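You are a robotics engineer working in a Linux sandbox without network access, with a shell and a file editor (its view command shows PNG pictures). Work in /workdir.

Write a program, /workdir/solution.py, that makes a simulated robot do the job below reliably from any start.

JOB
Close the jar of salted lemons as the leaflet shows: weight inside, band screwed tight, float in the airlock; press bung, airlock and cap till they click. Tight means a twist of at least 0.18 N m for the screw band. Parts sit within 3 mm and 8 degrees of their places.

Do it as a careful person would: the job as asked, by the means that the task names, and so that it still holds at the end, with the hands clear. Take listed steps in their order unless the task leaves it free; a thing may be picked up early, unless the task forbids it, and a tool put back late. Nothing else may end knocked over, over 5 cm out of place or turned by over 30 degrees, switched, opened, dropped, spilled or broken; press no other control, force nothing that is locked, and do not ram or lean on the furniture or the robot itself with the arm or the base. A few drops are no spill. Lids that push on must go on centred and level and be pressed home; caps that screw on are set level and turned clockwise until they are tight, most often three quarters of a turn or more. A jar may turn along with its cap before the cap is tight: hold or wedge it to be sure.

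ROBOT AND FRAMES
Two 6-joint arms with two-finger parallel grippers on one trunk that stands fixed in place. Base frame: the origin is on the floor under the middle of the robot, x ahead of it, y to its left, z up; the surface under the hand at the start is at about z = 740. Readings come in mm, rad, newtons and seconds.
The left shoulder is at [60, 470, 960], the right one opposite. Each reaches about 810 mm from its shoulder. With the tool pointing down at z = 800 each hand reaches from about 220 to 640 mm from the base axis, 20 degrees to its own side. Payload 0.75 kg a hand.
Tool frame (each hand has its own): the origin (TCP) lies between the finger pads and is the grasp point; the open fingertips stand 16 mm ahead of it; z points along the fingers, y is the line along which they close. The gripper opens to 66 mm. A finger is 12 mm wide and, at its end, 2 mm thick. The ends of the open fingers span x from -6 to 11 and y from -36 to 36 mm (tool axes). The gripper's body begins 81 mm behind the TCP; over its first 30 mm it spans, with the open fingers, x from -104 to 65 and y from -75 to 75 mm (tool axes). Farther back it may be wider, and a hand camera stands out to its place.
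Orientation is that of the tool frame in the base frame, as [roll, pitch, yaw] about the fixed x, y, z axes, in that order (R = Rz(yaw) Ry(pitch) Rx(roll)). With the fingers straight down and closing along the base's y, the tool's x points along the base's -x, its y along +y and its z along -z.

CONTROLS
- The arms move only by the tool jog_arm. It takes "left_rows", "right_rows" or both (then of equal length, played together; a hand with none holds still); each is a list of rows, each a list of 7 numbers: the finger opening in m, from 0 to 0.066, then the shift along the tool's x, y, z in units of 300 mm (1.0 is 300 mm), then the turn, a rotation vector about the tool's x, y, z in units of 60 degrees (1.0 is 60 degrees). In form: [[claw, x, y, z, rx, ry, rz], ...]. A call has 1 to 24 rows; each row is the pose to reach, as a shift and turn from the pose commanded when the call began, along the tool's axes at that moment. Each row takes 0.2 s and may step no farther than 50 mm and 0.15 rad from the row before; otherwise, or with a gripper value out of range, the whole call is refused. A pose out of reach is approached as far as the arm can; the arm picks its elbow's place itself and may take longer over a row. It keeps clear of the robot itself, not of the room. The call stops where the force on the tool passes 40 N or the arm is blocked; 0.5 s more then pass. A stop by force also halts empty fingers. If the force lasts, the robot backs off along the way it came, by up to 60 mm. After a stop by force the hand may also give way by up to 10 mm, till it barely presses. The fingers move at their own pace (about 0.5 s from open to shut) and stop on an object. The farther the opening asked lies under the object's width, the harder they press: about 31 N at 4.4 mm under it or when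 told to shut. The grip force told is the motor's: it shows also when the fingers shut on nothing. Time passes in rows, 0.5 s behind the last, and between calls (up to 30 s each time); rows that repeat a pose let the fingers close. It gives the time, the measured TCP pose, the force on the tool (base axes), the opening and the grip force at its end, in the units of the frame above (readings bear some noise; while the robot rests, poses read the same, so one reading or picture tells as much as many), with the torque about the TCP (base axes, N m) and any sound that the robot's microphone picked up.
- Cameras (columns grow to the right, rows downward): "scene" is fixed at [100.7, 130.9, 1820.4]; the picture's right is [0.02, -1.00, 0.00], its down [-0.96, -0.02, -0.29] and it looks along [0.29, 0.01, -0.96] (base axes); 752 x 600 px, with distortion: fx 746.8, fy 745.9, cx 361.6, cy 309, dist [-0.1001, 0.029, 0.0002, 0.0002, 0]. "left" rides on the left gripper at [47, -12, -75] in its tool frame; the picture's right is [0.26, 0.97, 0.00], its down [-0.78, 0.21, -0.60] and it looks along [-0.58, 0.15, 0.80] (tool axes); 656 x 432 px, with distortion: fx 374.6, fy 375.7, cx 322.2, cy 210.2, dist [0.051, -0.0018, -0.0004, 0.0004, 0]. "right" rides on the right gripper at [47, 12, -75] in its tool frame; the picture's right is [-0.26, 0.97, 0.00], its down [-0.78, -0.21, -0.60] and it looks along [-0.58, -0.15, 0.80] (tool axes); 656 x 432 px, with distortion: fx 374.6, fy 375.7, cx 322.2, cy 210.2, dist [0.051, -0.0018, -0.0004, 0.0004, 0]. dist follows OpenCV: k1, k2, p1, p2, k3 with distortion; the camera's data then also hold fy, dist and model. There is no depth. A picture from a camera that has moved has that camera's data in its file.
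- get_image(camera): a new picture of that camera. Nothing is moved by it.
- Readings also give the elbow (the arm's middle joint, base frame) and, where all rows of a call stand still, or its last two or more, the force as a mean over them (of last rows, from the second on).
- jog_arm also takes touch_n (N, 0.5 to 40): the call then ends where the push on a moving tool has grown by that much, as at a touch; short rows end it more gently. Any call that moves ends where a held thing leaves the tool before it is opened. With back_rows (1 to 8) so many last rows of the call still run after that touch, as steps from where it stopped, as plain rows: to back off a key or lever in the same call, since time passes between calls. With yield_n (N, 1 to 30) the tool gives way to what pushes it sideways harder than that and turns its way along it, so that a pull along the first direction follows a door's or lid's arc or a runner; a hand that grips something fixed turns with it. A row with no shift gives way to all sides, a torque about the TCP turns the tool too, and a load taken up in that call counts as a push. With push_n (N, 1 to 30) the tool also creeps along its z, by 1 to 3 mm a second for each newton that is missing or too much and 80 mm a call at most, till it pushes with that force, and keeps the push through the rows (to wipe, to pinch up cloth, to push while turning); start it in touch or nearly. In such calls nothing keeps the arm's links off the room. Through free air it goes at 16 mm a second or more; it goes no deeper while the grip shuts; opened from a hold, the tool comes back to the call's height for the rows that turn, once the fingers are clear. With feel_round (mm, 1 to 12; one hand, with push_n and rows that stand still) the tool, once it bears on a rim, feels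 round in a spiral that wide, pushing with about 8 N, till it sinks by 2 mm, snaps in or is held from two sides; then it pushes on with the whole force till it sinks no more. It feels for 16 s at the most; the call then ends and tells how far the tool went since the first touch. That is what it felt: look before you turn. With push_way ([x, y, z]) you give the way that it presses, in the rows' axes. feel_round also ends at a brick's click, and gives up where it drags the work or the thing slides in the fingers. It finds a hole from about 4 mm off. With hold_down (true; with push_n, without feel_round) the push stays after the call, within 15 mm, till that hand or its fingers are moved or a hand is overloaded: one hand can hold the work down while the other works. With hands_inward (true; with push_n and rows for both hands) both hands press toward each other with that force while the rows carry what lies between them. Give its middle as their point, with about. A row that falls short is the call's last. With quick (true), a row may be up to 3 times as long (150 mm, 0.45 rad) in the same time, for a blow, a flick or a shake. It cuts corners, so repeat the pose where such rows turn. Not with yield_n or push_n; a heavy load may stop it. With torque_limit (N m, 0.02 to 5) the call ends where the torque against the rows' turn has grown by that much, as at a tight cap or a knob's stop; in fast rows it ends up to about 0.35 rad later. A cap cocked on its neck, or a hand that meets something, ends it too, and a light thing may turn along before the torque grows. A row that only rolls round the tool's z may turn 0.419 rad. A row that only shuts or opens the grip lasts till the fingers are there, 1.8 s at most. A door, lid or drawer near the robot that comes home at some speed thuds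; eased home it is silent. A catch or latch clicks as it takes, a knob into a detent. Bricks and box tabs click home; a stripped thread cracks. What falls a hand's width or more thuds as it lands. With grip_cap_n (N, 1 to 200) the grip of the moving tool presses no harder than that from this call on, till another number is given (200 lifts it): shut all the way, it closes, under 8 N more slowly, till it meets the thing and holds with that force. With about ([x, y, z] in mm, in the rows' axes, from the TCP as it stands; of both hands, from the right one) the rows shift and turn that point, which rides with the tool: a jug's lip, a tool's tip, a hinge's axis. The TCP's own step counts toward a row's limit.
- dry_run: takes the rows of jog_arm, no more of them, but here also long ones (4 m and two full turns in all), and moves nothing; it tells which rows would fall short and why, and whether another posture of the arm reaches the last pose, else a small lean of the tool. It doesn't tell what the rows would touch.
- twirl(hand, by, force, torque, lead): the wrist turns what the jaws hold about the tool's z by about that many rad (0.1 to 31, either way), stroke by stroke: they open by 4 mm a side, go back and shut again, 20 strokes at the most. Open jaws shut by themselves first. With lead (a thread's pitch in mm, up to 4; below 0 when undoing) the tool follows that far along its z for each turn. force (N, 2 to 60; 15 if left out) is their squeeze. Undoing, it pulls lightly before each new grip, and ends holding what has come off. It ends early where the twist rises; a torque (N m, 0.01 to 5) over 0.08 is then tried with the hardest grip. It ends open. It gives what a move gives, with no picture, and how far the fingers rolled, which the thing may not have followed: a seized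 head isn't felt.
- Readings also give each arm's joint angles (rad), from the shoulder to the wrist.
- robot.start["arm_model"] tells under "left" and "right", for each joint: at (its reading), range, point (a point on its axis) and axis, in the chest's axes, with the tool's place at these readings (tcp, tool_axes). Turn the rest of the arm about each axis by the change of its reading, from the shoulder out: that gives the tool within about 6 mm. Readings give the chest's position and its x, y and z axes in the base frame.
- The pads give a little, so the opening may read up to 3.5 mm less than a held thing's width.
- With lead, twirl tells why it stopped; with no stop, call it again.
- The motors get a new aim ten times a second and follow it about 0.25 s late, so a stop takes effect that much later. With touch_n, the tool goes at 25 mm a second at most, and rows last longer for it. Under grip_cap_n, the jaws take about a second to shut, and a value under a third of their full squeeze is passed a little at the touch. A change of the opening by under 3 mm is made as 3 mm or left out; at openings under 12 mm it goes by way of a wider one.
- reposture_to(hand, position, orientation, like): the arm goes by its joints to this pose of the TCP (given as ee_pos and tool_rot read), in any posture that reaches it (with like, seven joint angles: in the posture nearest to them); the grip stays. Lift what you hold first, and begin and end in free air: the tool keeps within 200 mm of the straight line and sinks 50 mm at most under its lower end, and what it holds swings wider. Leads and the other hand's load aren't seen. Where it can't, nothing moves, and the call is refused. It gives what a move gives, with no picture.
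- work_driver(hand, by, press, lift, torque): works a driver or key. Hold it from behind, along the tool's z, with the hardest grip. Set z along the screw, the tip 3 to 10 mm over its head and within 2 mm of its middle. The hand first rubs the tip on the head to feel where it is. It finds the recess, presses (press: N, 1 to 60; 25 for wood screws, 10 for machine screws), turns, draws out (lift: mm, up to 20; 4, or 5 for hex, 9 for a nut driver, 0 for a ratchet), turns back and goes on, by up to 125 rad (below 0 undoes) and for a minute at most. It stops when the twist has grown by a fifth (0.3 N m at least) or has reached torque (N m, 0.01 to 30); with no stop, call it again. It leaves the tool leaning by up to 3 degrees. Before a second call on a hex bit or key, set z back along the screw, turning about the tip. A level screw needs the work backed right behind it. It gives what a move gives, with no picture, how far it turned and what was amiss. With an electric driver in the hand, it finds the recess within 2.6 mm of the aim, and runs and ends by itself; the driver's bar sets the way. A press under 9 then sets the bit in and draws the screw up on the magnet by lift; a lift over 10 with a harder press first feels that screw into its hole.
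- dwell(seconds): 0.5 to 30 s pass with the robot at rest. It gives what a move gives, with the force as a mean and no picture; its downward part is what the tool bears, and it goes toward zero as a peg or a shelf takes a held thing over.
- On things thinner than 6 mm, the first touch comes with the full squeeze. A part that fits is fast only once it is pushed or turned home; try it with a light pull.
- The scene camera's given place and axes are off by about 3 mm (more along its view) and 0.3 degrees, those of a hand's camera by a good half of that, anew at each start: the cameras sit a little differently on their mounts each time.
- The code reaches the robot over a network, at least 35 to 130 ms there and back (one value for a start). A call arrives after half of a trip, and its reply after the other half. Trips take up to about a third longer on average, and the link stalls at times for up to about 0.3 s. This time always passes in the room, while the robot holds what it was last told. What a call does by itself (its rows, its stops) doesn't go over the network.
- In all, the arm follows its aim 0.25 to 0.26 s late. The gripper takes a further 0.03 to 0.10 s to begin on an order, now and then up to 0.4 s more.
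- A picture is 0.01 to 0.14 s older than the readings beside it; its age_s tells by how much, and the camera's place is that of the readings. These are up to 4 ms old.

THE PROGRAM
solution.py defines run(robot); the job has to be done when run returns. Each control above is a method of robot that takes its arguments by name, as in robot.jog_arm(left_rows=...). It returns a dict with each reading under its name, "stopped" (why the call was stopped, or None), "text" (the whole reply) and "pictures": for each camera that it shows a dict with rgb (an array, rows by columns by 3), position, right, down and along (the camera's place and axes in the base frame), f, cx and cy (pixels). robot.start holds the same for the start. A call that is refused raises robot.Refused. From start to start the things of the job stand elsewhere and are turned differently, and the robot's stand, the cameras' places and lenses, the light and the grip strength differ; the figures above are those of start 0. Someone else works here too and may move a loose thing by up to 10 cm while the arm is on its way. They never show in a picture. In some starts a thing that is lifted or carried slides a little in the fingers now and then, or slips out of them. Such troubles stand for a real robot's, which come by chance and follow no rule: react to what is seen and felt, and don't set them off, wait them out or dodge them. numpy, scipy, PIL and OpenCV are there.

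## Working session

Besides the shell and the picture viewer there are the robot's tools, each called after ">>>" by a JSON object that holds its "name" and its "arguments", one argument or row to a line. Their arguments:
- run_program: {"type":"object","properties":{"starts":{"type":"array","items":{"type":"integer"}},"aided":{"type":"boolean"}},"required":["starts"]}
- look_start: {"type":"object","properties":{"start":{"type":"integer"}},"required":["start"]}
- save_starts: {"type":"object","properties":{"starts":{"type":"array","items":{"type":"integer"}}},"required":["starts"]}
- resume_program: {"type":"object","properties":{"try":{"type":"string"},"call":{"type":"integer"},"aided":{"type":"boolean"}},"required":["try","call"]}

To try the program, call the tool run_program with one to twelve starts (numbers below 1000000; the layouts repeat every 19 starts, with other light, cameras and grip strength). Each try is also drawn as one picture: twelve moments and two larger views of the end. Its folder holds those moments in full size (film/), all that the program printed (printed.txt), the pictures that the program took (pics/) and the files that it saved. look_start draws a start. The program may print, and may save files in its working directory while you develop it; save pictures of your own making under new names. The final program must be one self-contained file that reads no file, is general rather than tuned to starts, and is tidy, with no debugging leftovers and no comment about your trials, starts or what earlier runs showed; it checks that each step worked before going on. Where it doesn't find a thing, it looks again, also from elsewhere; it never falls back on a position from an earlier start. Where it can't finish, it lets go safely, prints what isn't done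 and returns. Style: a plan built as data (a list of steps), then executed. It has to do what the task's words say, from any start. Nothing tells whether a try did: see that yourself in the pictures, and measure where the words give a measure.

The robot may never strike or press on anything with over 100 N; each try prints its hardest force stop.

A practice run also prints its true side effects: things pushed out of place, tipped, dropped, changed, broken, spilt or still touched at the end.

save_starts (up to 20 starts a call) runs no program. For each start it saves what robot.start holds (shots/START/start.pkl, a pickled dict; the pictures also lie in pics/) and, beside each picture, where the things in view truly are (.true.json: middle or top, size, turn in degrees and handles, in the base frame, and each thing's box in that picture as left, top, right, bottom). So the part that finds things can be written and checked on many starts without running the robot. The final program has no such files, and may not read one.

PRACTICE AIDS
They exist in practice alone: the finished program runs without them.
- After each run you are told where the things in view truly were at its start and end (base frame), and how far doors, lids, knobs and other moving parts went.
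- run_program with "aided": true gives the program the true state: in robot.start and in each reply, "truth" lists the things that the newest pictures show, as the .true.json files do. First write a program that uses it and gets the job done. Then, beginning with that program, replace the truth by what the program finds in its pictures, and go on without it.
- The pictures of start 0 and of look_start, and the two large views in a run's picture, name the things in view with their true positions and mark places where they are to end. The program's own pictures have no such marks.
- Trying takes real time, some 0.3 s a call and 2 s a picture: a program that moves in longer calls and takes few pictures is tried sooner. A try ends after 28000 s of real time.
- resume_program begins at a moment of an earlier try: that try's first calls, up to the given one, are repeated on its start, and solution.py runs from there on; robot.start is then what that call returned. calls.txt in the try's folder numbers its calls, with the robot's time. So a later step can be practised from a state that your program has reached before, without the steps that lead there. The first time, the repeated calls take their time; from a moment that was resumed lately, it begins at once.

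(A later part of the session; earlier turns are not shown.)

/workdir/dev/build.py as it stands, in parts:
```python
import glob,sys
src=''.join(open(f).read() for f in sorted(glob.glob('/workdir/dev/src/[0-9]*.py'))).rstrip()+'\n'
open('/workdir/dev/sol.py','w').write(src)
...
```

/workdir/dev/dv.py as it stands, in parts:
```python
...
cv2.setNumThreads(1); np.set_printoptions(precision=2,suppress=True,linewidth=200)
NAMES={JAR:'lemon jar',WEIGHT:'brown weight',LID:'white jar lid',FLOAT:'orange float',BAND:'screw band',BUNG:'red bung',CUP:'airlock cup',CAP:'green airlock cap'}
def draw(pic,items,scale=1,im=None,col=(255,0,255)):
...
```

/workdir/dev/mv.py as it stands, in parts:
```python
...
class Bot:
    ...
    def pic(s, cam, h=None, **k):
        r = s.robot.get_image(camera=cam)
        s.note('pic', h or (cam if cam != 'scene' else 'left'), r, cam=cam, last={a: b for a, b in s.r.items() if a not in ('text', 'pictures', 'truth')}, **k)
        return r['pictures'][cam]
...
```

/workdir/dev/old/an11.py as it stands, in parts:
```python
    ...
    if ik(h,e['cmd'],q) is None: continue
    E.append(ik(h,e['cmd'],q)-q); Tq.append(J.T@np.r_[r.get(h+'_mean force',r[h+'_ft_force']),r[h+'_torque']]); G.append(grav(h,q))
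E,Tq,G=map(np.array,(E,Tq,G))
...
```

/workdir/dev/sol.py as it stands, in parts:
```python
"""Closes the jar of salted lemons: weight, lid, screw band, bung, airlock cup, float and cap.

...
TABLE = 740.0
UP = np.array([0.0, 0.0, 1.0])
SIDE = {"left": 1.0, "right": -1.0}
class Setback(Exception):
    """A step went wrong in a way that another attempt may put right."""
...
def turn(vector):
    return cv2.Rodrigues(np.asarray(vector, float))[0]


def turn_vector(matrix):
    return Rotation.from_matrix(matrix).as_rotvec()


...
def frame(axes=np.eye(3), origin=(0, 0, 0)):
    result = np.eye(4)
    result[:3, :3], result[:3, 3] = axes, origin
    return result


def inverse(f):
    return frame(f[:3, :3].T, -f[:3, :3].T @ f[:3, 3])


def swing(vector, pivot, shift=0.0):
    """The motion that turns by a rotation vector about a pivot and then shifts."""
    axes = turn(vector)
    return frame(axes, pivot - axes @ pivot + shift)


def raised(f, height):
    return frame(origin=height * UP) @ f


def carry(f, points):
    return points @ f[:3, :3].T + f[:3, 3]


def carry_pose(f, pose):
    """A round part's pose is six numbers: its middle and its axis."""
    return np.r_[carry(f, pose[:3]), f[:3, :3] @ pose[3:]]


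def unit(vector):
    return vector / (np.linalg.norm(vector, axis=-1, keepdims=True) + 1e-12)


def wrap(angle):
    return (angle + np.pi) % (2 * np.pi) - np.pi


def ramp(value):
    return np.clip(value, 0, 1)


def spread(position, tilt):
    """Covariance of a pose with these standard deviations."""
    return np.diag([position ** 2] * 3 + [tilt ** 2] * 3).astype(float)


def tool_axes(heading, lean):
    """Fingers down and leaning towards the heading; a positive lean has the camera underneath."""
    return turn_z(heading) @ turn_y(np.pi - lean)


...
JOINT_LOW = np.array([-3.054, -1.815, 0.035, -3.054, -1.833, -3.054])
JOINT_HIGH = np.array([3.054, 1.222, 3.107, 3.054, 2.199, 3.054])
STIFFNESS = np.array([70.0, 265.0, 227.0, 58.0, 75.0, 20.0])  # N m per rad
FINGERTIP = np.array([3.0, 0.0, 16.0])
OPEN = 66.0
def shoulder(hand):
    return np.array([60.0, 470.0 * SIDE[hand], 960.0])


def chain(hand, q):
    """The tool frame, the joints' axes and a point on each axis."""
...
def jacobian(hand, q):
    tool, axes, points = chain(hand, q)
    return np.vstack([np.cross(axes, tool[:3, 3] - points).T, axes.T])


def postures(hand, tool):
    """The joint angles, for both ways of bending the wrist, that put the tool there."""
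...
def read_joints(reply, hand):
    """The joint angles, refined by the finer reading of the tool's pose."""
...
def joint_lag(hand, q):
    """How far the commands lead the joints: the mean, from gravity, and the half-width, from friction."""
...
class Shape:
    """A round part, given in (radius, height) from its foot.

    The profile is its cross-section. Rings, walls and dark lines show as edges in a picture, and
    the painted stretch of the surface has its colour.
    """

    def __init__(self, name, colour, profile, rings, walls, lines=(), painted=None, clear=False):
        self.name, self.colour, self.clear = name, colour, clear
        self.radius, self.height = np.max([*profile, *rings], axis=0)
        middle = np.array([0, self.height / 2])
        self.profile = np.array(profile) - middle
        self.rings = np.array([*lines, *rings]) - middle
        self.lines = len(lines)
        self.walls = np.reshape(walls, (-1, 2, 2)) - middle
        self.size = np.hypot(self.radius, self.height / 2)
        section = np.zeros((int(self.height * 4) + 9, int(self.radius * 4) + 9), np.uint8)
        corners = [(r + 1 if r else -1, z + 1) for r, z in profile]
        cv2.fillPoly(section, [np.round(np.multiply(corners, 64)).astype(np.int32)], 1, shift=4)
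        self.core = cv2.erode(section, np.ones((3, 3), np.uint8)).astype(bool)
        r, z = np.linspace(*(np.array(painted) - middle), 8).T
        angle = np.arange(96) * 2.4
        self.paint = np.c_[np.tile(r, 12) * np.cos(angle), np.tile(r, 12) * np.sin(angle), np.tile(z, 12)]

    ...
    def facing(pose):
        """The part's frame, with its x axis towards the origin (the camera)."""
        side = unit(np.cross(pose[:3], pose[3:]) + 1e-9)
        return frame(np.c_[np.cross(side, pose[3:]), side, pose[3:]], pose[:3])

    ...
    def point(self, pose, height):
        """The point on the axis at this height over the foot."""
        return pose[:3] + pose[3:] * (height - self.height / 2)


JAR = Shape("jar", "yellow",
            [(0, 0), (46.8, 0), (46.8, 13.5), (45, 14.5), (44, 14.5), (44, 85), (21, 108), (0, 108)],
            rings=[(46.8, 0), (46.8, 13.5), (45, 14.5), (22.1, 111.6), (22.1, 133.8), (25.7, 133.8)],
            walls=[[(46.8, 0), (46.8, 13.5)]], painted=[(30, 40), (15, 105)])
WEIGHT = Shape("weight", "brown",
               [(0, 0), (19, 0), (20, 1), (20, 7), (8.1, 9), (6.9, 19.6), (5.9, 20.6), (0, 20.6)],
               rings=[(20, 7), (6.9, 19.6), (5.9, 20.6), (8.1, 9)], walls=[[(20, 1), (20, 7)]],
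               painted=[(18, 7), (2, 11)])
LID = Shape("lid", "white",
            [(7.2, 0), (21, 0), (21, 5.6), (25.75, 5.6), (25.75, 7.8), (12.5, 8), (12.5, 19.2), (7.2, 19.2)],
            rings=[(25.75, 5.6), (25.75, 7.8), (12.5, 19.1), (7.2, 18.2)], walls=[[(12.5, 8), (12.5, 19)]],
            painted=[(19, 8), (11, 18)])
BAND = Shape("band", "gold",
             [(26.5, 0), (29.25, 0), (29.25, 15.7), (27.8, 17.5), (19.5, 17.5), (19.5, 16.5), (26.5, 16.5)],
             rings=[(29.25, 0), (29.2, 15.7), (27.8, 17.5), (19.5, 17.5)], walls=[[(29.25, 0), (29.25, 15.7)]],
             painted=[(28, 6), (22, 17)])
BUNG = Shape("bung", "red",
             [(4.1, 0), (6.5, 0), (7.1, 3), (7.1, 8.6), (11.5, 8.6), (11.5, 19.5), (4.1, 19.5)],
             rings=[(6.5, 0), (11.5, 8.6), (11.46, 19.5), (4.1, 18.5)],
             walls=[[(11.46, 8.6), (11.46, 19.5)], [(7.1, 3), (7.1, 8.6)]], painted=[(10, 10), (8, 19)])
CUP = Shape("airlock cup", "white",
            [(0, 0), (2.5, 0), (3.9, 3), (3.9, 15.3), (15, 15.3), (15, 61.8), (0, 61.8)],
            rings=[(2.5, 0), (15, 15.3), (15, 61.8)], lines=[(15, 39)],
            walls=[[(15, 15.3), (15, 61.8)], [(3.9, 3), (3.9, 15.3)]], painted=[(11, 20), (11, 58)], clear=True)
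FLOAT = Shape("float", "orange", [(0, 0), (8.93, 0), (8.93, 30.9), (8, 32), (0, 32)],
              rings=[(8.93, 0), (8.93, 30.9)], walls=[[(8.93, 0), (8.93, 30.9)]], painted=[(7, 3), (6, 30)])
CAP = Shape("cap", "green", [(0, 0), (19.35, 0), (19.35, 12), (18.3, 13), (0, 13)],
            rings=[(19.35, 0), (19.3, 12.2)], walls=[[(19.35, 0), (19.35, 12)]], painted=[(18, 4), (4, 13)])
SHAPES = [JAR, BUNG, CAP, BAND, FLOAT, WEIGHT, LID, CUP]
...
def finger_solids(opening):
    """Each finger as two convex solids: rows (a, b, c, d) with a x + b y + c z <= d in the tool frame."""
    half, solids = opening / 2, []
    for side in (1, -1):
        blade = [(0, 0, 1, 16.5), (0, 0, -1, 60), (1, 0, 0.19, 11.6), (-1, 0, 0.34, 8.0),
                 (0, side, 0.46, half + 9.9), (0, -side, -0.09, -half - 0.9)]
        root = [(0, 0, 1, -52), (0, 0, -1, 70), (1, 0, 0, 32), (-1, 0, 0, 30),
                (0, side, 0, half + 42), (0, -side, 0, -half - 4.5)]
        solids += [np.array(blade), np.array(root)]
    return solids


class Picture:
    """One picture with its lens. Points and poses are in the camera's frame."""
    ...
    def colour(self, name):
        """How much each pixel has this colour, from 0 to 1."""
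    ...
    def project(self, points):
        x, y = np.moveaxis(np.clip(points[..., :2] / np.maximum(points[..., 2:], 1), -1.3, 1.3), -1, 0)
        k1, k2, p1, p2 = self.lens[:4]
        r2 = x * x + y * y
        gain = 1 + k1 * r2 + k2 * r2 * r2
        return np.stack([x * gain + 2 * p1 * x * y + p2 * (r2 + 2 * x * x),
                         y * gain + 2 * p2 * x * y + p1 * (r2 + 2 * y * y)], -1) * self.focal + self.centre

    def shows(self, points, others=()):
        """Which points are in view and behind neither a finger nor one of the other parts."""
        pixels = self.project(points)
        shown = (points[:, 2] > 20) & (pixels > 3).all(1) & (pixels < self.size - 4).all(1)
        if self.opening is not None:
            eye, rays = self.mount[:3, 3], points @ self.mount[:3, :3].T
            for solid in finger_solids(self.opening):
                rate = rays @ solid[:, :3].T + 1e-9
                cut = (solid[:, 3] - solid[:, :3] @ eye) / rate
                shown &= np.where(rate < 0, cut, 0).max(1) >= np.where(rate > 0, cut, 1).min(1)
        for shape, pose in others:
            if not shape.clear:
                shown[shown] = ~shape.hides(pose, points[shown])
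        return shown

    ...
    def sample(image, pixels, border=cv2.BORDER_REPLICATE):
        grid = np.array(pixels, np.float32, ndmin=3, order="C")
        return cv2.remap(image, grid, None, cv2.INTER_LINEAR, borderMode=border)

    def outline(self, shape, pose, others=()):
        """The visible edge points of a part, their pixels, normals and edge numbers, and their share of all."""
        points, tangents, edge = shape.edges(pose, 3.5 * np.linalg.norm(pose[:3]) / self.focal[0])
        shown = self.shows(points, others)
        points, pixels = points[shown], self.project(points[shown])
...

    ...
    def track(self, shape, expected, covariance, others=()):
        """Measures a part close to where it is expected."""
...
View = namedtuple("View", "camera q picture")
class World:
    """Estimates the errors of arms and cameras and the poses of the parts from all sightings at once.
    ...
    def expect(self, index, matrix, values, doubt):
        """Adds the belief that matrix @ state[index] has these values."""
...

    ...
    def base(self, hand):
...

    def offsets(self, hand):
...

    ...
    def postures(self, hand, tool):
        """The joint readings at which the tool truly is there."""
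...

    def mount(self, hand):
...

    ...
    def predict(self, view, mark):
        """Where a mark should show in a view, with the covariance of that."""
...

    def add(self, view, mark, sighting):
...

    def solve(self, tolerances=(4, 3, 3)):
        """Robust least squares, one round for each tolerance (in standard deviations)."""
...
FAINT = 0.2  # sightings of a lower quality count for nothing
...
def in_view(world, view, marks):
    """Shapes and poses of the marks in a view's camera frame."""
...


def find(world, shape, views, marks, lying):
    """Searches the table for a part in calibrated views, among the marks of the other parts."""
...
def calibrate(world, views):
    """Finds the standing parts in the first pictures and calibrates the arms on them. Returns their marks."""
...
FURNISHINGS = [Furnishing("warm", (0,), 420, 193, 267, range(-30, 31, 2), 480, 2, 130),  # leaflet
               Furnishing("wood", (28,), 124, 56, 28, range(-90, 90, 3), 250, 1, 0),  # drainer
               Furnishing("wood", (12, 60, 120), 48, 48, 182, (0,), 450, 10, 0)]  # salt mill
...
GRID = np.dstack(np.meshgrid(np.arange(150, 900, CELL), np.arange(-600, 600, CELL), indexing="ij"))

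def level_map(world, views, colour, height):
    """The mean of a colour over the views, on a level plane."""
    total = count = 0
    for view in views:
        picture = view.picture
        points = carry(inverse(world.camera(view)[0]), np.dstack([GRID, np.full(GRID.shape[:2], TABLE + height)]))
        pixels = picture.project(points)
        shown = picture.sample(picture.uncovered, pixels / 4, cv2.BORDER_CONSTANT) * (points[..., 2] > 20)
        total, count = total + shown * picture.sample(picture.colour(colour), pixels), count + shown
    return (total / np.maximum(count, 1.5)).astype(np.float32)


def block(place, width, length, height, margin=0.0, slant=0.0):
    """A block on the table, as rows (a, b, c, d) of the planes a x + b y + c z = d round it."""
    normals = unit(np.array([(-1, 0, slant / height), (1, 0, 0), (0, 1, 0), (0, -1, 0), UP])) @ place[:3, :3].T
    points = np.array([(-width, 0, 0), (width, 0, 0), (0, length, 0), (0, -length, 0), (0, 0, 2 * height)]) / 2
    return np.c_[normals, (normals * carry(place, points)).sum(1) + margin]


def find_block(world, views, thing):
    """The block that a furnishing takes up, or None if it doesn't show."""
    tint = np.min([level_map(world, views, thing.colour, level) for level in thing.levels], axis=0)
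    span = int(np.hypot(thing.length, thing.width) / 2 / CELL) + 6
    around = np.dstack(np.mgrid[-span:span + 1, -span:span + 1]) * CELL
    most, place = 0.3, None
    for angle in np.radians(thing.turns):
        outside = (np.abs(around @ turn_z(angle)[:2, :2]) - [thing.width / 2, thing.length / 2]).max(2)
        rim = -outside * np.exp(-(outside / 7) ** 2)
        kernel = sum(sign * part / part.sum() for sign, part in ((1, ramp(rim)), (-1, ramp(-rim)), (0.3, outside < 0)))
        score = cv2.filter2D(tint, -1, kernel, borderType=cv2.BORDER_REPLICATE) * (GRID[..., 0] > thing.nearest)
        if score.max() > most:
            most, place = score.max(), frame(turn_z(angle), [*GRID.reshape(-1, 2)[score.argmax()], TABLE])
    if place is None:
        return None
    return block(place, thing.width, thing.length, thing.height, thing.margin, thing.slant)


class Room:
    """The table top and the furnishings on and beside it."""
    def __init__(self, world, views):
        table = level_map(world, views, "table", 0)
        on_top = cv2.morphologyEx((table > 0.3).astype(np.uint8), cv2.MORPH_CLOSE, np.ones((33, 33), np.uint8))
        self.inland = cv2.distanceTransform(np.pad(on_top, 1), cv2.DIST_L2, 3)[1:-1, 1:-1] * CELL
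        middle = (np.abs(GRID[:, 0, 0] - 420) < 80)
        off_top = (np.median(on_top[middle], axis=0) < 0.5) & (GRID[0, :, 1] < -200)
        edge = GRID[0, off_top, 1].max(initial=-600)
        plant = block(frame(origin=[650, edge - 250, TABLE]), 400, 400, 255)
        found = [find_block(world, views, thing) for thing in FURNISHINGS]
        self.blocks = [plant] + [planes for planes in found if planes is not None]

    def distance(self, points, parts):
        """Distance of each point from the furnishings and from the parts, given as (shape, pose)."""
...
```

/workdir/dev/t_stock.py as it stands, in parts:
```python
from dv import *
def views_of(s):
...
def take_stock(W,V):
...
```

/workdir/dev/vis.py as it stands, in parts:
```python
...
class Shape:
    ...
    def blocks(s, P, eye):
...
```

```bash
cd /workdir/dev; python - <<'E'
p='src/10_geom.py'; s=open(p).read()
s=s.replace('''def spread(''','''def passes(eye, rays, solid):
    """Which rays from the eye miss a convex solid, given as rows (a, b, c, d) with a x + b y + c z <= d."""
    rate = rays @ solid[:, :3].T + 1e-9
    cut = (solid[:, 3] - solid[:, :3] @ eye) / rate
    return np.where(rate < 0, cut, 0).max(-1) >= np.where(rate > 0, cut, 1).min(-1)


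def spread(''')
open(p,'w').write(s)
p='src/40_vision.py'; s=open(p).read()
i=s.index("            eye, rays = self.mount"); j=s.index("        for shape, pose in others:")
s=s[:i]+'''            for solid in finger_solids(self.opening):
                shown &= passes(self.mount[:3, 3], points @ self.mount[:3, :3].T, solid)
'''+s[j:]
s=s.replace('"""Each finger as two convex solids: rows (a, b, c, d) with a x + b y + c z <= d in the tool frame."""','"""Each finger as two convex solids in the tool frame."""')
open(p,'w').write(s)
p='src/60_room.py'; s=open(p).read()
i=s.index("def level_map"); j=s.index("def block(")
s=s[:i]+'''def level_map(world, views, colour, height, blocks=()):
    """The mean of a colour on a level plane, over the views in which no block hides the cell."""
    cells = np.dstack([GRID, np.full(GRID.shape[:2], TABLE + height)])
    total = count = 0
    for view in views:
        picture, camera = view.picture, world.camera(view)[0]
        points = carry(inverse(camera), cells)
        pixels = picture.project(points)
        shown = picture.sample(picture.uncovered, pixels / 4, cv2.BORDER_CONSTANT) * (points[..., 2] > 20)
        for planes in blocks:
            shown *= passes(camera[:3, 3], cells - camera[:3, 3], planes)
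        total, count = total + shown * picture.sample(picture.colour(colour), pixels), count + shown
    return (total / np.maximum(count, 1.5)).astype(np.float32)


'''+s[j:]
s=s.replace("def find_block(world, views, thing):","def find_block(world, views, thing, blocks):").replace("thing.colour, level) for","thing.colour, level, blocks) for")
s=s.replace('''        plant = block(frame(origin=[650, edge - 250, TABLE]), 400, 400, 255)
        found = [find_block(world, views, thing) for thing in FURNISHINGS]
        self.blocks = [plant] + [planes for planes in found if planes is not None]
''','''        self.blocks = []
        for thing in FURNISHINGS:
            planes = find_block(world, views, thing, self.blocks)
            if planes is not None:
                self.blocks.append(planes)
        self.blocks.append(block(frame(origin=[650, edge - 250, TABLE]), 400, 400, 255))  # the plant's table
''')
s=s.replace('A block on the table, as rows (a, b, c, d) of the planes a x + b y + c z = d round it.','A block that stands on the table, as a convex solid.')
open(p,'w').write(s)
p='src/30_parts.py'; s=open(p).read()
s=s.replace("painted=None, clear=False):","painted=None, bulk=None, clear=False):")
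s=s.replace("        middle = np.array([0, self.height / 2])\n        self.profile = np.array(profile) - middle\n","        self.bulk = bulk or [(self.radius, 0, self.height)]\n        middle = np.array([0, self.height / 2])\n")
s=s.replace("painted=[(30, 40), (15, 105)])","painted=[(30, 40), (15, 105)],\n            bulk=[(47, 0, 98), (36, 98, 109), (27, 109, 134)])")
s=s.replace("painted=[(11, 20), (11, 58)], clear=True)","painted=[(11, 20), (11, 58)],\n            bulk=[(4, 0, 15), (15.5, 15, 62)], clear=True)")
s=s.replace("    the painted stretch of the surface has its colour.\n","    the painted stretch of the surface has its colour. The bulk is the room it takes up, as\n    cylinders (radius, from, to).\n")
open(p,'w').write(s)
E
cat > src/70_motion.py <<'E'
# ---------------------------------------------------------------- moving

def hand_spheres(opening):
    """Rows (x, y, z, radius) that stand for a hand in its tool frame, the fingertips first."""
    rows = [(x, side * (opening / 2 + y), 16 - back, 0.5 + 0.1 * back)
            for back in (0, 7, 15, 25, 38, 52, 66) for side in (1, -1)
            for x in (8 + 0.19 * back, -2 - 0.34 * back) for y in (0.05 * back, 1.9 + 0.4 * back)]
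    rows += [(x, y, -88, 18) for x in (-14, 14) for y in (-64, -32, 0, 32, 64)]
    rows += [(x, y, z, 20) for x, z in ((-92, -104), (-66, -104), (-92, -128), (53, -82)) for y in (-12, 12)]
    rows += [(0, 0, z, 42) for z in (-125, -160, -200)]
    return np.array(rows)


def clearance(room, parts, hand, q, world, opening, load=None):
    """The least gap between an arm, with the (shape, pose in the tool frame) that it holds, and all else."""
    tool, _, joints = chain(hand, q + world.offsets(hand))
    spheres = hand_spheres(opening)
    if load is not None:
        shape, pose = load
        a = np.arange(10) * np.pi / 5
        rims = [np.c_[r * np.cos(a), r * np.sin(a), z - shape.height / 2 + 0 * a]
                for r, *ends in shape.bulk for z in ends]
        rims = carry(shape.facing(pose), np.vstack(rims))
        spheres = np.vstack([spheres, np.c_[rims, np.ones(len(rims))]])
    points = carry(world.base(hand), np.vstack([carry(tool, spheres[:, :3]), np.linspace(joints[2], joints[3], 6)]))
    radii = np.r_[spheres[:, 3], [42] * 6]
    over_table = (points[:, 2] - TABLE - radii) * np.where(radii < 3, 10, 1)
    return min((room.distance(points, parts) - radii).min(), over_table.min())


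def strain(q):
    """How awkward a posture is; infinite if it's out of range."""
    margin = np.minimum(q - JOINT_LOW, JOINT_HIGH - q)
    if margin.min() < 0.1 or q[2] < 0.5:
        return np.inf
    return ((ramp(1 - margin / 0.45) ** 2).sum() + 3 * ramp((1 - q[2]) / 0.5) ** 2
            + 4 * ramp(1 - abs(q[4]) / 0.45) ** 2 + 0.15 * q[3] ** 2 + 0.05 * q[5] ** 2)


class Arm:
    """Moves an arm to true poses, allowing for the sag and the friction of its joints."""

    def __init__(self, robot, world, hand):
        self.robot, self.world, self.hand = robot, world, hand
        self.opening = OPEN
        self.read(robot.start)
        self.aim = self.q

    def read(self, reply):
        self.q = read_joints(reply, self.hand)
        self.width = reply[self.hand + "_gripper_width"]
        self.reply = reply
        if reply.get("stopped"):
            self.aim = self.q

    @property
    def tool(self):
        return self.world.tool(self.hand, self.q)

    def nearest(self, tool, q):
        """The posture for a tool pose that follows on from q."""
        options = [q + wrap(option - q) for option in self.world.postures(self.hand, tool)]
        return min(options, key=lambda option: np.abs(option - q).sum(), default=None)

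    def aims(self, path):
        """The joint commands that lead the arm through these postures."""
        before, aims = self.q, []
        mean, half = joint_lag(self.hand, before)
        drag = np.clip(self.aim - before - mean, -1.5 * half, 1.5 * half)
        for q in path:
            mean, half = joint_lag(self.hand, q)
            drag = np.where(q - before > 0.0006, np.maximum(drag, 0.85 * half), drag)
            drag = np.where(q - before < -0.0006, np.minimum(drag, -0.85 * half), drag)
            aims.append(q + mean + drag)
            before = q
        return aims

    def play(self, aims, **options):
        """Sends joint commands as rows, with more rows in between where they lie far apart."""
        steps, last = [], self.aim
        for aim in aims:
            change = inverse(chain(self.hand, last)[0]) @ chain(self.hand, aim)[0]
            count = 1 + int(max(np.linalg.norm(change[:3, 3]) / 40, np.linalg.norm(turn_vector(change[:3, :3])) / 0.13))
            steps += list(np.linspace(last, aim, count + 1)[1:])
            last = aim
        for first in range(0, len(steps), 24):
            origin, rows = inverse(chain(self.hand, self.aim)[0]), []
            for self.aim in steps[first:first + 24]:
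                change = origin @ chain(self.hand, self.aim)[0]
                rows.append([self.opening / 1000, *(change[:3, 3] / 300), *(turn_vector(change[:3, :3]) * 3 / np.pi)])
            self.read(self.robot.jog_arm(**{self.hand + "_rows": np.array(rows).tolist()}, **options))
            if self.reply["stopped"]:
                break
        return self.reply

    def path(self, goal, pace):
        """Postures along the straight way to a tool pose, at most pace mm apart."""
        start, q, path = self.tool, self.q, []
        shift, rotation = goal[:3, 3] - start[:3, 3], turn_vector(goal[:3, :3] @ start[:3, :3].T)
        count = 1 + int(max(np.linalg.norm(shift) / pace, np.linalg.norm(rotation) / 0.1))
        for share in np.linspace(0, 1, count + 1)[1:]:
            q = self.nearest(swing(share * rotation, start[:3, 3], share * shift) @ start, q)
            if q is None:
                raise Setback("the arm doesn't reach there")
            path.append(q)
        return path

    def move(self, goal, pace=8.0):
        """Goes straight to a tool pose. Returns by how much it stays off."""
        aims = self.aims(self.path(goal, pace))
        self.play(aims + aims[-1:])
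        return carry(self.tool, FINGERTIP) - carry(goal, FINGERTIP)

    def swing_to(self, q):
        """Goes to a posture by the joints."""
        for posture in np.linspace(self.q, q, 2 + int(np.abs(q - self.q).max() / 1.6))[1:]:
            self.aim = self.aims([posture])[0]
            tool = chain(self.hand, self.aim)[0]
            self.read(self.robot.reposture_to(
                hand=self.hand, position=tool[:3, 3].tolist(), like=np.insert(self.aim, 2, 0).tolist(),
                orientation=Rotation.from_matrix(tool[:3, :3]).as_euler("xyz").tolist()))

    def grip(self, opening, **options):
        self.opening = opening
        return self.play([self.aim] * 3, **options)

    def give(self, q, force, point):
        """The extra joint commands that make a point of the hand push with this force."""
        lever = point - self.world.tool(self.hand, q)[:3, 3]
        return jacobian(self.hand, q).T @ np.r_[force, np.cross(lever, force)] / 1000 / STIFFNESS

    def press(self, goal, force, point):
        """Pushes a point straight down, with a force that would be left if the tool reached the goal."""
        q = self.nearest(goal, self.q)
        aim = q + joint_lag(self.hand, q)[0] + self.give(q, -force * UP, point)
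        return self.play([*np.linspace(self.aim, aim, 7)[1:], aim])


E
cat > src/75_grasp.py <<'E'
# ---------------------------------------------------------------- choosing a grasp

PINCH = np.array([3.0, 0.0, 12.0])  # the point of the tool frame that lies on a held part's axis

# A part is this wide between the fingers, whose tips stay above the floor (a height over its foot);
# the leans are the angles between the fingers and its axis that suit the grip.
Grip = namedtuple("Grip", "width floor leans")
FROM_ABOVE = np.radians([0, 8, 16, 24, 32, 40, 48])
FROM_THE_SIDE = np.radians([50, 60, 70, 80, 90])

Stance = namedtuple("Stance", "cost hand grip lean heading q")


def gape(grip):
    return float(np.clip(grip.width + 16, 34, OPEN))


def grasp(shape, pose, grip, lean, heading):
    """The tool frame that holds a part in this pose."""
    side = np.cross(UP, pose[3:]) if abs(pose[5]) < 0.7 else np.cross(pose[3:], [1.0, 0, 0])
    axes = np.c_[np.cross(unit(side), pose[3:]), unit(side), pose[3:]] @ tool_axes(heading, lean)
    return frame(axes, shape.point(pose, grip.floor + 6 + 3 * abs(np.sin(lean))) - axes @ PINCH)


def best_stance(world, room, parts, hand, shape, pose, grip, lean, rise, stroke=0.0):
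    """The best way for a hand to hold a part in a pose at this lean, or None.

    The hand must also be free to rise by that much and to turn the part by the stroke.
    """
    options = []
    for heading in np.arange(36) * np.pi / 18:
        tool = grasp(shape, pose, grip, lean, heading)
        if tool[2, 2] > 0.1:
            continue
        others = [raised(tool, rise)] + [swing(UP * a, pose[:3]) @ tool for a in (stroke / 2, -stroke / 2) if stroke]
        for way, q in enumerate(world.postures(hand, tool)):
            more = [world.postures(hand, other)[way:way + 1] for other in others] if strain(q) < np.inf else [[]]
            if all(more) and all(np.abs(m[0] - q).max() < 0.6 + stroke for m in more):
                options.append((max(strain(q), *(strain(m[0]) for m in more)), heading, [q, *(m[0] for m in more)]))
    best = None
    for cost, heading, qs in sorted(options, key=lambda option: option[0]):
        if cost >= (best.cost if best else np.inf):
            break
        gap = min(clearance(room, parts, hand, q, world, gape(grip)) for q in qs)
        cost += 3 * max(0, 1 - gap / 12) ** 2 + 10 * (gap < 0)
        if best is None or cost < best.cost:
            best = Stance(cost, hand, grip, lean, heading, qs[0])
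    return best


E
cat > src/80_job.py <<'E'
# ---------------------------------------------------------------- the job

# Where the foot of the part ends over the table, how far above that it can first touch, and
# how far above that the fingers leave it.
Step = namedtuple("Step", "shape grips seat entry drop finish")
PLAN = [
    Step(WEIGHT, [Grip(14, 9.5, FROM_ABOVE)], 108.0, 26.0, 8.0, "drop"),
    Step(LID, [Grip(25, 8.5, FROM_ABOVE)], 128.2, 6.0, 0.0, "set"),
    Step(BAND, [Grip(58.5, 2.0, FROM_ABOVE)], 119.5, 17.0, 0.0, "screw"),
    Step(BUNG, [Grip(23, 8.6, FROM_ABOVE)], 138.8, 9.0, 0.0, "click"),
    Step(CUP, [Grip(30, 26.0, FROM_THE_SIDE)], 143.0, 15.5, 0.0, "click"),
    Step(FLOAT, [Grip(18, 22.0, FROM_ABOVE)], 161.0, 44.0, 19.0, "drop"),
    Step(CAP, [Grip(38.7, 1.0, FROM_ABOVE)], 194.0, 11.0, 0.0, "click"),
]

# Tool poses for the left hand, mirrored for the right: x, y, z, heading and lean.
PARK = (270, 440, 1040, -0.3, 0.0)
LOOKOUTS = [(350, 330, 980, 0.0, -0.1), (320, 120, 980, 0.0, -0.1), (300, 200, 970, -0.9, 0.1),
            (500, 260, 990, -1.8, 0.0)]


class Job:
    def __init__(self, robot):
        self.robot = robot
        self.world = World(robot.start)
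        self.arms = {hand: Arm(robot, self.world, hand) for hand in SIDE}
        self.marks = {}
        self.stack = []
        self.room = None
        self.held = None

    # Looking

    def look(self, camera):
        data = self.robot.get_image(camera=camera)["pictures"][camera]
        if camera == "scene":
            return View(camera, None, Picture(data))
        arm = self.arms[camera]
        return View(camera, arm.q, Picture(data, self.world.mount(camera), arm.width))

    def others(self, view, shape):
        """What may hide a part in a view."""
        others = in_view(self.world, view, [mark for mark in self.marks.values() if mark.shape is not shape])
        if self.held and self.held[0] is not shape and view.camera != "scene":
            others.append((self.held[0], carry_pose(inverse(view.picture.mount), self.held[1])))
        return others

    def measure(self, view, shape, slack=1.0):
        """Measures a part where it is believed to be. Returns the sighting, or None if it's out of view."""
        mark = self.marks[shape]
        pose, covariance = self.world.predict(view, mark)
        others = self.others(view, shape)
        if pose[2] < 40 or view.picture.outline(shape, pose, others)[4] < 0.3:
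            return None
        sighting = view.picture.track(shape, pose, 2 * covariance + spread(slack, 0.02), others)
        if sighting and sighting.quality > FAINT + 0.05:
            self.world.add(view, mark, sighting)
        return sighting

    def lookout(self, hand, place):
        x, y, z, heading, lean = place
        tool = frame(tool_axes(heading * SIDE[hand], lean), [x, y * SIDE[hand], z])
        return min(self.world.postures(hand, tool), key=lambda q: abs(q[3]))

    def survey(self):
        for hand, arm in self.arms.items():
            arm.swing_to(self.lookout(hand, PARK))
        views = [self.look("scene")]
        for hand, arm in self.arms.items():
            for place in LOOKOUTS:
                arm.swing_to(self.lookout(hand, place))
                views.append(self.look(hand))
            arm.swing_to(self.lookout(hand, PARK))
        self.marks = calibrate(self.world, views)
        for shape in SHAPES:
            if shape not in self.marks:
                mark = find(self.world, shape, views, list(self.marks.values()), shape is CUP)
                if mark:
                    self.marks[shape] = mark
        self.world.sightings = []
        for view in views:
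            for shape in self.marks:
                self.measure(view, shape, 1.5)
        self.world.solve()
        self.room = Room(self.world, views)
        self.stack = [JAR]

    # Moving about

    def parts(self, *left_out):
        return [(shape, self.world.pose(mark)) for shape, mark in self.marks.items() if shape not in left_out]

    def travel(self, arm, goal):
        """Goes to a posture by the shortest of some ways that keeps clear of everything."""
        hand, parts = arm.hand, self.parts()

        def gap(q):
            return clearance(self.room, parts, hand, q, self.world, arm.width, self.held)

        def lifted(q, height):
            tool = self.world.tool(hand, q)
            for inward in (0.0, 0.1, 0.2, 0.3):
                shift = height * UP + inward * (shoulder(hand) - tool[:3, 3]) * [1, 1, 0]
                higher = arm.nearest(frame(origin=shift) @ tool, q)
                if higher is not None and strain(higher) < np.inf and np.abs(higher - q).max() < 1.5:
                    return higher
            return q

        def worst(a, b):
            """The least gap on a leg; at its own ends the way needn't be any clearer than they are."""
            stops = np.linspace(a, b, 4 + int(np.abs(b - a) @ [30, 30, 25, 12, 12, 8]))
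            return min(gap(q) + (25 - min(ends[0], 25)) * ramp(1 - np.linalg.norm(q - arm.q) / 0.3)
                       + (25 - min(ends[1], 25)) * ramp(1 - np.linalg.norm(q - goal) / 0.3) for q in stops)

        ends, best = (gap(arm.q), gap(goal)), (-np.inf,)
        for first, second in ((0, 0), (0, 60), (60, 0), (60, 60), (130, 60), (60, 130), (130, 130), (220, 60),
                              (60, 220), (220, 130), (130, 220), (220, 220)):
            way = [lifted(arm.q, first)] * (first > 0) + [lifted(goal, second)] * (second > 0) + [goal]
            least = min(worst(a, b) for a, b in zip([arm.q] + way, way))
            if least > best[0]:
                best = least, way
            if least > 20:
                break
        for q in best[1]:
            arm.swing_to(q)
        return best[0]

    def park(self, arm):
        q = self.lookout(arm.hand, PARK)
        if np.abs(q - arm.q).max() > 0.1:
            self.travel(arm, q)

    def take_turn(self, hand):
        for arm in self.arms.values():
            if arm.hand != hand:
                self.park(arm)
        return self.arms[hand]

    # Planning

    def seat(self, step):
        """The pose in which the fingers leave a part on the jar."""
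        below = self.stack[-1] if step.shape not in (LID, BAND, BUNG) else (LID if step.shape is BUNG else JAR)
        if below is FLOAT:
            below = CUP
        pose = self.world.pose(self.marks[below])
        under = next((other.seat for other in PLAN if other.shape is below), 0.0)
        axis = pose[3:] if below is CUP else UP
        top = below.point(pose, below.height)
        return np.r_[top + axis * (step.seat + step.drop + step.shape.height / 2 - under - below.height), axis]

    def choose(self, step):
        """The best pair of stances to pick a part up and to set it on the jar."""
        shape, best = step.shape, (np.inf, None, None)
        pose, seat = self.world.pose(self.marks[shape]), self.seat(step)
        stroke = 1.0 if step.finish == "screw" else 0.0
        for hand in SIDE:
            for grip in step.grips:
                for lean in sorted({*grip.leans, *-grip.leans}, key=abs):
                    cost = (abs(lean) / 0.5) ** 2 if grip.leans is FROM_ABOVE else 0.0
                    if cost > best[0]:
                        continue
                    put = best_stance(self.world, self.room, self.parts(shape, *self.stack), hand, shape, seat, grip,
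                                      lean, step.entry - step.drop + 25, stroke)
                    if put is None or cost + put.cost > best[0]:
                        continue
                    take = best_stance(self.world, self.room, self.parts(shape), hand, shape, pose, grip, lean, 40)
                    if take and cost + put.cost + take.cost < best[0]:
                        best = cost + put.cost + take.cost, take, put
        return best

    # Handling

    def hover(self, arm, tool, q):
        self.travel(arm, arm.nearest(tool, q))

    def study_jar(self, step, put):
        arm = self.take_turn(put.hand)
        if arm.opening < OPEN:
            arm.grip(OPEN)
        tool = grasp(step.shape, self.seat(step), put.grip, put.lean, put.heading)
        self.hover(arm, raised(tool, step.entry - step.drop + 15), put.q)
        view = self.look(arm.hand)
        for shape in self.stack:
            if shape is not WEIGHT:
                self.measure(view, shape)
        self.world.solve()

    def pick(self, shape, take):
        arm = self.take_turn(take.hand)

        def goal():
            return grasp(shape, self.world.pose(self.marks[shape]), take.grip, take.lean, take.heading)

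        pose = self.world.pose(self.marks[shape])
        top = pose[2] + abs(pose[5]) * shape.height / 2 + np.hypot(*pose[3:5]) * shape.radius
        rise = top + 12 - carry(goal(), FINGERTIP)[2]
        arm.grip(gape(take.grip))
        self.hover(arm, raised(goal(), rise + 8), take.q)
        arm.move(raised(goal(), rise))
        sighting = self.measure(self.look(arm.hand), shape, 2.0)
        if not sighting or sighting.quality < FAINT + 0.05:
            raise Setback("it isn't where it was")
        self.world.solve()
        for height in (rise - 6, 5, 0):
            arm.move(raised(goal(), height))
        pose = carry_pose(inverse(arm.tool), self.world.pose(self.marks[shape]))
        arm.grip(0.0)
        if abs(arm.width - take.grip.width) > 4.5:
            raise Setback("the fingers didn't get it")
        axis = unit(pose[3:] * [1, 0, 1])
        self.held = shape, np.r_[pose[:3] * [1, 0, 1], axis]
        del self.marks[shape]
        arm.move(raised(arm.tool, 35))

    def measure_held(self, view):
        shape, pose = self.held
        to_camera = inverse(view.picture.mount)
        both = np.kron(np.eye(2), to_camera[:3, :3])
        covariance = both @ np.diag(np.square([1.5, 0.7, 1.5, 0.08, 0.03, 0.08])) @ both.T
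        sighting = view.picture.track(shape, carry_pose(to_camera, pose), covariance)
        if not sighting or sighting.quality < FAINT:
            raise Setback("it isn't in the fingers")
        self.held = shape, carry_pose(view.picture.mount, sighting.pose)

    def holding_at(self, tool, target):
        """The tool frame, turned as little as may be, that brings the held part to the target pose."""
        axis = tool[:3, :3] @ self.held[1][3:]
        normal = np.cross(axis, target[3:])
        axes = turn(unit(normal) * np.arctan2(np.linalg.norm(normal), axis @ target[3:])) @ tool[:3, :3]
        return frame(axes, target[:3] - axes @ self.held[1][:3])

    def bring(self, step, put):
        arm, above = self.arms[put.hand], step.entry - step.drop
        planned = grasp(step.shape, self.seat(step), put.grip, put.lean, put.heading)

        def goal():
            return self.holding_at(planned, self.seat(step))

        self.hover(arm, raised(goal(), above + 22), put.q)
        arm.move(raised(goal(), above + 12))
        view = self.look(arm.hand)
        self.measure_held(view)
        for height in (above + 7, above + 4, above + 1.5):
            arm.move(raised(goal(), height), 4)
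        return goal()

    def release(self, arm, step, put):
        pose = carry_pose(arm.tool, self.held[1])
        arm.grip(min(OPEN, put.grip.width + 8))
        self.held = None
        pose[2] -= step.drop
        mark = self.marks[step.shape] = self.world.mark(step.shape, pose)
        self.world.expect(mark.index, np.eye(6), pose, [2, 2, 2, 0.05, 0.05, 0.05])
        self.stack.append(step.shape)
        arm.move(raised(arm.tool, 30))
        arm.grip(OPEN)
        self.world.solve()
        view = self.look(arm.hand)
        for shape in self.stack:
            self.measure(view, shape)
        self.world.solve()


E
cat > harness.py <<'E'
"""dev only: traces a Job, saves its state for resuming, draws overlays"""
import sys, os, pickle, time, glob; sys.path.insert(0,'/workdir/dev')
import sol; from sol import *
np.set_printoptions(precision=1,suppress=True,linewidth=200)
NAMES={'jar':'lemon jar','weight':'brown weight','lid':'white jar lid','float':'orange float','band':'screw band','bung':'red bung','airlock cup':'airlock cup','cap':'green airlock cap'}
class G: n=0; truth={}; job=None; verbose=1; tiles=[]; t=0
class Proxy:
    def __init__(s,r): s.r=r; s.start=r.start; s.Refused=r.Refused; s.note(r.start)
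    def note(s,r):
        for t in r.get('truth') or []: G.truth[t['name']]=t
    def __getattr__(s,k):
        f=getattr(s.r,k)
        def g(**kw):
            G.n+=1
            try: r=f(**kw)
            except s.r.Refused as e: print('  #%d %s REFUSED %s'%(G.n,k,e)); raise
            s.note(r); G.last=r
            extra=[l for l in r.get('text','').split('\n') if l and not l.startswith(('time_s','left_','right_','chest','truth')) and k!='get_image']
            if r.get('stopped') or (extra and G.verbose>1) or 'sound' in r.get('text',''): print('  #%d %s stopped=%s %s'%(G.n,k,r.get('stopped'),[e[:160] for e in extra]))
            return r
        return g
def wrap_(cls,name,after):
    f=getattr(cls,name)
    def g(*a,**k):
        r=f(*a,**k); after(r,*a,**k); return r
    setattr(cls,name,g)
def tile(pic,shape,pose,label,exp=None):
    u=pic.project(pose[:3]); r=(shape.size*1.25+3)*pic.focal[0]/max(pose[2],30); k=120/r
    im=cv2.warpAffine(pic.rgb,np.array([[k,0,120-k*u[0]],[0,k,120-k*u[1]]]),(240,240),flags=cv2.INTER_CUBIC)
    for p in pic.outline(shape,pose,getattr(pic,'oth',()))[1][::2 if k<2 else 1]: cv2.circle(im,tuple(np.round(((p-u)*k+120)*16).astype(int)),11,(255,0,255),-1,cv2.LINE_AA,4)
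    cv2.putText(im,label,(2,14),0,.5,(0,0,0),3); cv2.putText(im,label,(2,14),0,.5,(255,255,0),1); G.tiles.append(im)
def on_track(r,pic,shape,exp,cov,others=()):
    if not G.job or G.job.room is None: return
    pic.oth=others; tile(pic,shape,r.pose if r else exp,'#%d %s %s'%(G.n,shape.name[-6:],'%d'%(r.quality*100) if r else None))
    G.tracks.append(dict(n=G.n,shape=shape.name,exp=exp,cov=cov,others=[(a.name,b) for a,b in others],mount=pic.mount,opening=pic.opening,r=r and tuple(r)))
    if r and G.verbose:
        R=pic.mount[:3,:3] if pic.mount is not None else np.eye(3)
        print('  #%d see %s q%.2f sh%.2f d(tool)'%(G.n,shape.name,r.quality,r.shown),R@(r.pose-exp)[:3],'tilt',np.degrees(R@(r.pose-exp)[3:]),'rng %d'%np.linalg.norm(r.pose[:3]))
G.tracks=[]
wrap_(Picture,'track',on_track)
def on_move(r,arm,goal,*a,**k):
    if G.verbose>1: print('  #%d move z%.1f off'%(G.n,carry(goal,FINGERTIP)[2]-TABLE),r,'F',np.array(arm.reply[arm.hand+'_ft_force']))
wrap_(Arm,'move',on_move)
wrap_(Arm,'grip',lambda r,arm,w,**k: G.verbose and w<1 and print('  #%d grip width %.1f force %.1f'%(G.n,arm.width,r[arm.hand+'_gripper_force'])))
wrap_(Job,'travel',lambda r,job,arm,q: (G.verbose>1 or (r or 99)<15) and print('  #%d travel %s gap %s'%(G.n,arm.hand,r)))
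def show(st): return st and '%s c%.1f lean %d head %d q%s'%(st.hand,st.cost,round(np.degrees(st.lean)),round(np.degrees(st.heading)),st.q)
def cmp_truth(job):
    o=[]
    for sh,m in job.marks.items():
        t=G.truth.get(NAMES[sh.name])
        if t: o.append('%s%s'%(sh.name[-4:],job.world.pose(m)[:3]-t['centre']))
    print('  est-truth',*o)
def truth(*names):
    for n in names:
        t=G.truth.get(NAMES[n]); print('  truth',t and {k:v for k,v in t.items() if k not in('size',)})
class Pk(pickle.Pickler):
    def persistent_id(s,o):
        if isinstance(o,Shape): return ('shape',o.name)
        if isinstance(o,Proxy): return ('robot',)
        if isinstance(o,Picture): return ('none',)
def save(job,**extra):
    Pk(open('state_%d.pkl'%G.n,'wb')).dump((job,extra,G.truth)); print('  saved at call',G.n)
def load(path,robot):
    class U(pickle.Unpickler):
        def persistent_load(s,p): return robot if p[0]=='robot' else None if p[0]=='none' else next(a for a in SHAPES if a.name==p[1])
    job,extra,G.truth=U(open(path,'rb')).load(); G.n=int(path.split('_')[-1][:-4]); G.job=job; return job,extra
def finish():
    T=G.tiles
    pickle.dump(G.tracks,open('tracks.pkl','wb'))
    for k in range(0,len(T),32):
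        t=T[k:k+32]; t+=[t[0]*0]*(-len(t)%8); cv2.imwrite('tiles%d.png'%(k//32),np.vstack([np.hstack(t[i:i+8]) for i in range(0,len(t),8)])[...,::-1])
E
python build.py; cat > ../solution.py <<'E'
import sys; sys.path.insert(0,'/workdir/dev')
from harness import *
def run(robot):
    robot=Proxy(robot); G.verbose=2
    try:
        job=G.job=Job(robot); job.survey(); cmp_truth(job); save(job)
        for step in PLAN[:2]:
            t0=time.time(); cost,take,put=job.choose(step); print(step.shape.name,'cost %.1f'%cost,show(take),'|',show(put),'%.1fs'%(time.time()-t0))
            job.study_jar(step,put); job.pick(step.shape,take); goal=job.bring(step,put); arm=job.arms[put.hand]
            print('  held',job.held[1][:3],np.degrees(job.held[1][3:]))
            arm.move(goal,3); arm.move(goal,3)
            job.release(arm,step,put); cmp_truth(job); truth(step.shape.name); save(job)
    finally: finish()
E
cat > t6.py <<'E'
from t_stock import *
import harness
for s in eval(sys.argv[1]):
    W,V,th=views_of(s); M=take_stock(W,V); job=Job.__new__(Job); job.world=W; job.marks=M; job.room=Room(W,V); job.stack=[JAR]; job.held=None; print(s,len(job.room.blocks),end=' ')
    for st in PLAN:
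        t0=time.time(); c,a,b=job.choose(st); print('%s %s c%.1f(%.1f,%.1f) l%d'%(st.shape.name[-4:],a.hand[0],c,a.cost,b.cost,round(np.degrees(a.lean))) if a else st.shape.name+' NONE',end=' | ')
        p=job.seat(st); p[2]-=st.drop; job.marks[st.shape]=W.mark(st.shape,p); job.stack.append(st.shape)
    print('%.1fs'%(time.time()-t0),flush=True)
E
(python t6.py "range(19,28)" > /tmp/a.txt 2>&1 &  python t6.py "range(28,38)" > /tmp/b.txt 2>&1; wait); cat /tmp/a.txt /tmp/b.txt
```

```text
19 4 ight l c0.1(0.0,0.0) l8 | lid r c1.4(0.0,0.2) l32 | band l c1.7(0.3,0.2) l32 | bung l c0.0(0.0,0.0) l0 |  cup l c0.3(0.3,0.0) l70 | loat r c2.4(0.3,0.1) l40 | cap l c0.3(0.2,0.0) l8 | 0.0s
20 3 ight l c1.8(0.3,0.3) l32 | lid r c2.7(0.3,0.4) l40 | band r c4.1(0.5,0.7) l48 | bung l c2.0(0.3,0.4) l32 |  cup l c20.5(20.5,0.0) l90 | loat l c3.0(0.8,0.2) l40 | cap r c3.4(0.5,0.1) l48 | 0.2s
21 3 ight l c2.8(0.5,0.3) l40 | lid l c0.8(0.5,0.0) l16 | band NONE | bung l c0.0(0.0,0.0) l0 |  cup l c0.1(0.1,0.0) l90 | loat l c2.8(0.8,0.1) l40 | cap NONE | 0.2s
22 4 ight l c0.1(0.0,0.0) l8 | lid l c0.5(0.2,0.0) l16 | band r c0.5(0.1,0.0) l16 | bung l c0.1(0.0,0.0) l8 |  cup l c0.0(0.0,0.0) l90 | loat l c0.3(0.0,0.0) l16 | cap r c0.4(0.1,0.0) l16 | 0.2s
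23 4 ight r c2.1(0.1,0.8) l32 | lid l c2.0(0.6,0.1) l32 | band r c2.6(0.3,0.3) l40 | bung l c0.2(0.1,0.0) l8 |  cup l c0.2(0.2,0.0) l70 | loat l c0.1(0.0,0.0) l8 | cap r c2.5(0.3,0.2) l40 | 0.2s
24 4 ight l c2.3(0.4,0.0) l40 | lid r c0.1(0.0,0.0) l8 | band r c0.5(0.2,0.0) l16 | bung l c2.3(0.3,0.0) l40 |  cup l c0.1(0.1,0.0) l90 | loat r c0.3(0.0,0.0) l16 | cap r c0.3(0.0,0.0) l16 | 0.1s
25 4 ight l c2.1(0.8,0.1) l-32 | lid l c0.4(0.1,0.0) l16 | band r c3.9(0.6,0.5) l48 | bung l c0.0(0.0,0.0) l0 |  cup r c0.8(0.7,0.0) l90 | loat r c3.5(0.5,0.2) l48 | cap l c2.7(0.7,0.0) l40 | 0.2s
26 3 ight r c0.7(0.0,0.0) l24 | lid r c0.8(0.1,0.0) l24 | band r c1.1(0.3,0.1) l24 | bung l c2.4(0.3,0.1) l40 |  cup l c20.0(20.0,0.0) l80 | loat l c3.3(0.3,1.1) l40 | cap r c1.3(0.0,0.6) l24 | 0.1s
27 4 ight l c0.9(0.1,0.0) l24 | lid r c1.0(0.2,0.1) l24 | band l c0.8(0.0,0.1) l24 | bung l c1.0(0.3,0.1) l24 |  cup l c0.1(0.1,0.0) l80 | loat r c1.6(0.3,0.1) l32 | cap r c1.5(0.3,0.0) l32 | 0.2s
28 4 ight r c0.9(0.2,0.0) l24 | lid r c0.1(0.1,0.0) l8 | band r c0.2(0.1,0.0) l8 | bung l c1.8(0.3,0.2) l32 |  cup l c1.4(1.4,0.0) l80 | loat r c0.0(0.0,0.0) l0 | cap r c1.1(0.4,0.0) l24 | 0.2s
29 4 ight l c0.5(0.1,0.1) l16 | lid r c4.1(0.1,1.2) l48 | band l c1.8(0.5,0.1) l32 | bung l c0.5(0.0,0.2) l16 |  cup l c0.2(0.2,0.0) l80 | float NONE | cap r c21.9(15.6,3.6) l-48 | 0.2s
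30 4 ight l c0.1(0.0,0.0) l8 | lid r c0.3(0.0,0.0) l16 | band r c0.3(0.0,0.0) l16 | bung l c0.1(0.0,0.0) l8 |  cup l c0.2(0.2,0.0) l90 | loat l c0.4(0.1,0.0) l16 | cap r c1.3(0.6,0.0) l24 | 0.3s
31 4 ight l c0.0(0.0,0.0) l0 | lid r c3.0(0.2,0.0) l48 | band r c4.0(0.0,1.2) l48 | bung l c0.5(0.1,0.0) l-16 |  cup l c2.2(2.2,0.0) l70 | loat l c0.1(0.0,0.0) l8 | cap l c1.1(0.4,0.0) l24 | 0.1s
32 4 ight l c2.3(0.3,0.7) l32 | lid r c0.1(0.0,0.0) l-8 | band r c0.0(0.0,0.0) l0 | bung r c0.1(0.0,0.0) l8 |  cup l c0.0(0.0,0.0) l90 | loat r c0.2(0.1,0.0) l-8 | cap r c0.0(0.0,0.0) l0 | 0.1s
33 4 ight l c1.7(0.4,0.1) l-32 | lid r c2.3(0.4,0.0) l40 | band l c0.1(0.0,0.0) l0 | bung l c0.1(0.0,0.1) l0 |  cup l c1.1(1.1,0.0) l80 | loat r c2.8(0.3,0.5) l40 | cap l c0.2(0.1,0.0) l8 | 0.1s
34 4 ight l c0.3(0.0,0.2) l8 | lid r c0.0(0.0,0.0) l0 | band r c0.0(0.0,0.0) l0 | bung l c0.4(0.0,0.3) l8 |  cup l c14.7(14.3,0.5) l-90 | loat r c0.4(0.1,0.0) l16 | cap r c0.0(0.0,0.0) l0 | 0.1s
35 4 ight l c0.0(0.0,0.0) l0 | lid r c0.9(0.0,0.1) l24 | band r c1.2(0.2,0.3) l24 | bung l c0.4(0.1,0.0) l16 |  cup l c15.9(15.9,0.0) l70 | loat l c1.0(0.1,0.2) l-24 | cap r c1.6(0.4,0.0) l32 | 0.2s
36 4 ight l c0.8(0.1,0.0) l24 | lid r c2.8(0.0,0.0) l48 | band l c0.7(0.0,0.3) l16 | bung l c0.9(0.2,0.0) l24 |  cup l c0.0(0.0,0.0) l90 | loat l c1.1(0.1,0.4) l24 | cap r c3.3(0.3,0.2) l48 | 0.2s
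37 4 ight l c2.0(0.4,0.4) l-32 | lid r c0.4(0.0,0.0) l16 | band r c0.3(0.0,0.0) l16 | bung l c1.5(0.3,0.0) l32 |  cup l c0.0(0.0,0.0) l90 | loat r c0.7(0.0,0.0) l24 | cap r c0.6(0.0,0.2) l16 | 0.1s
```

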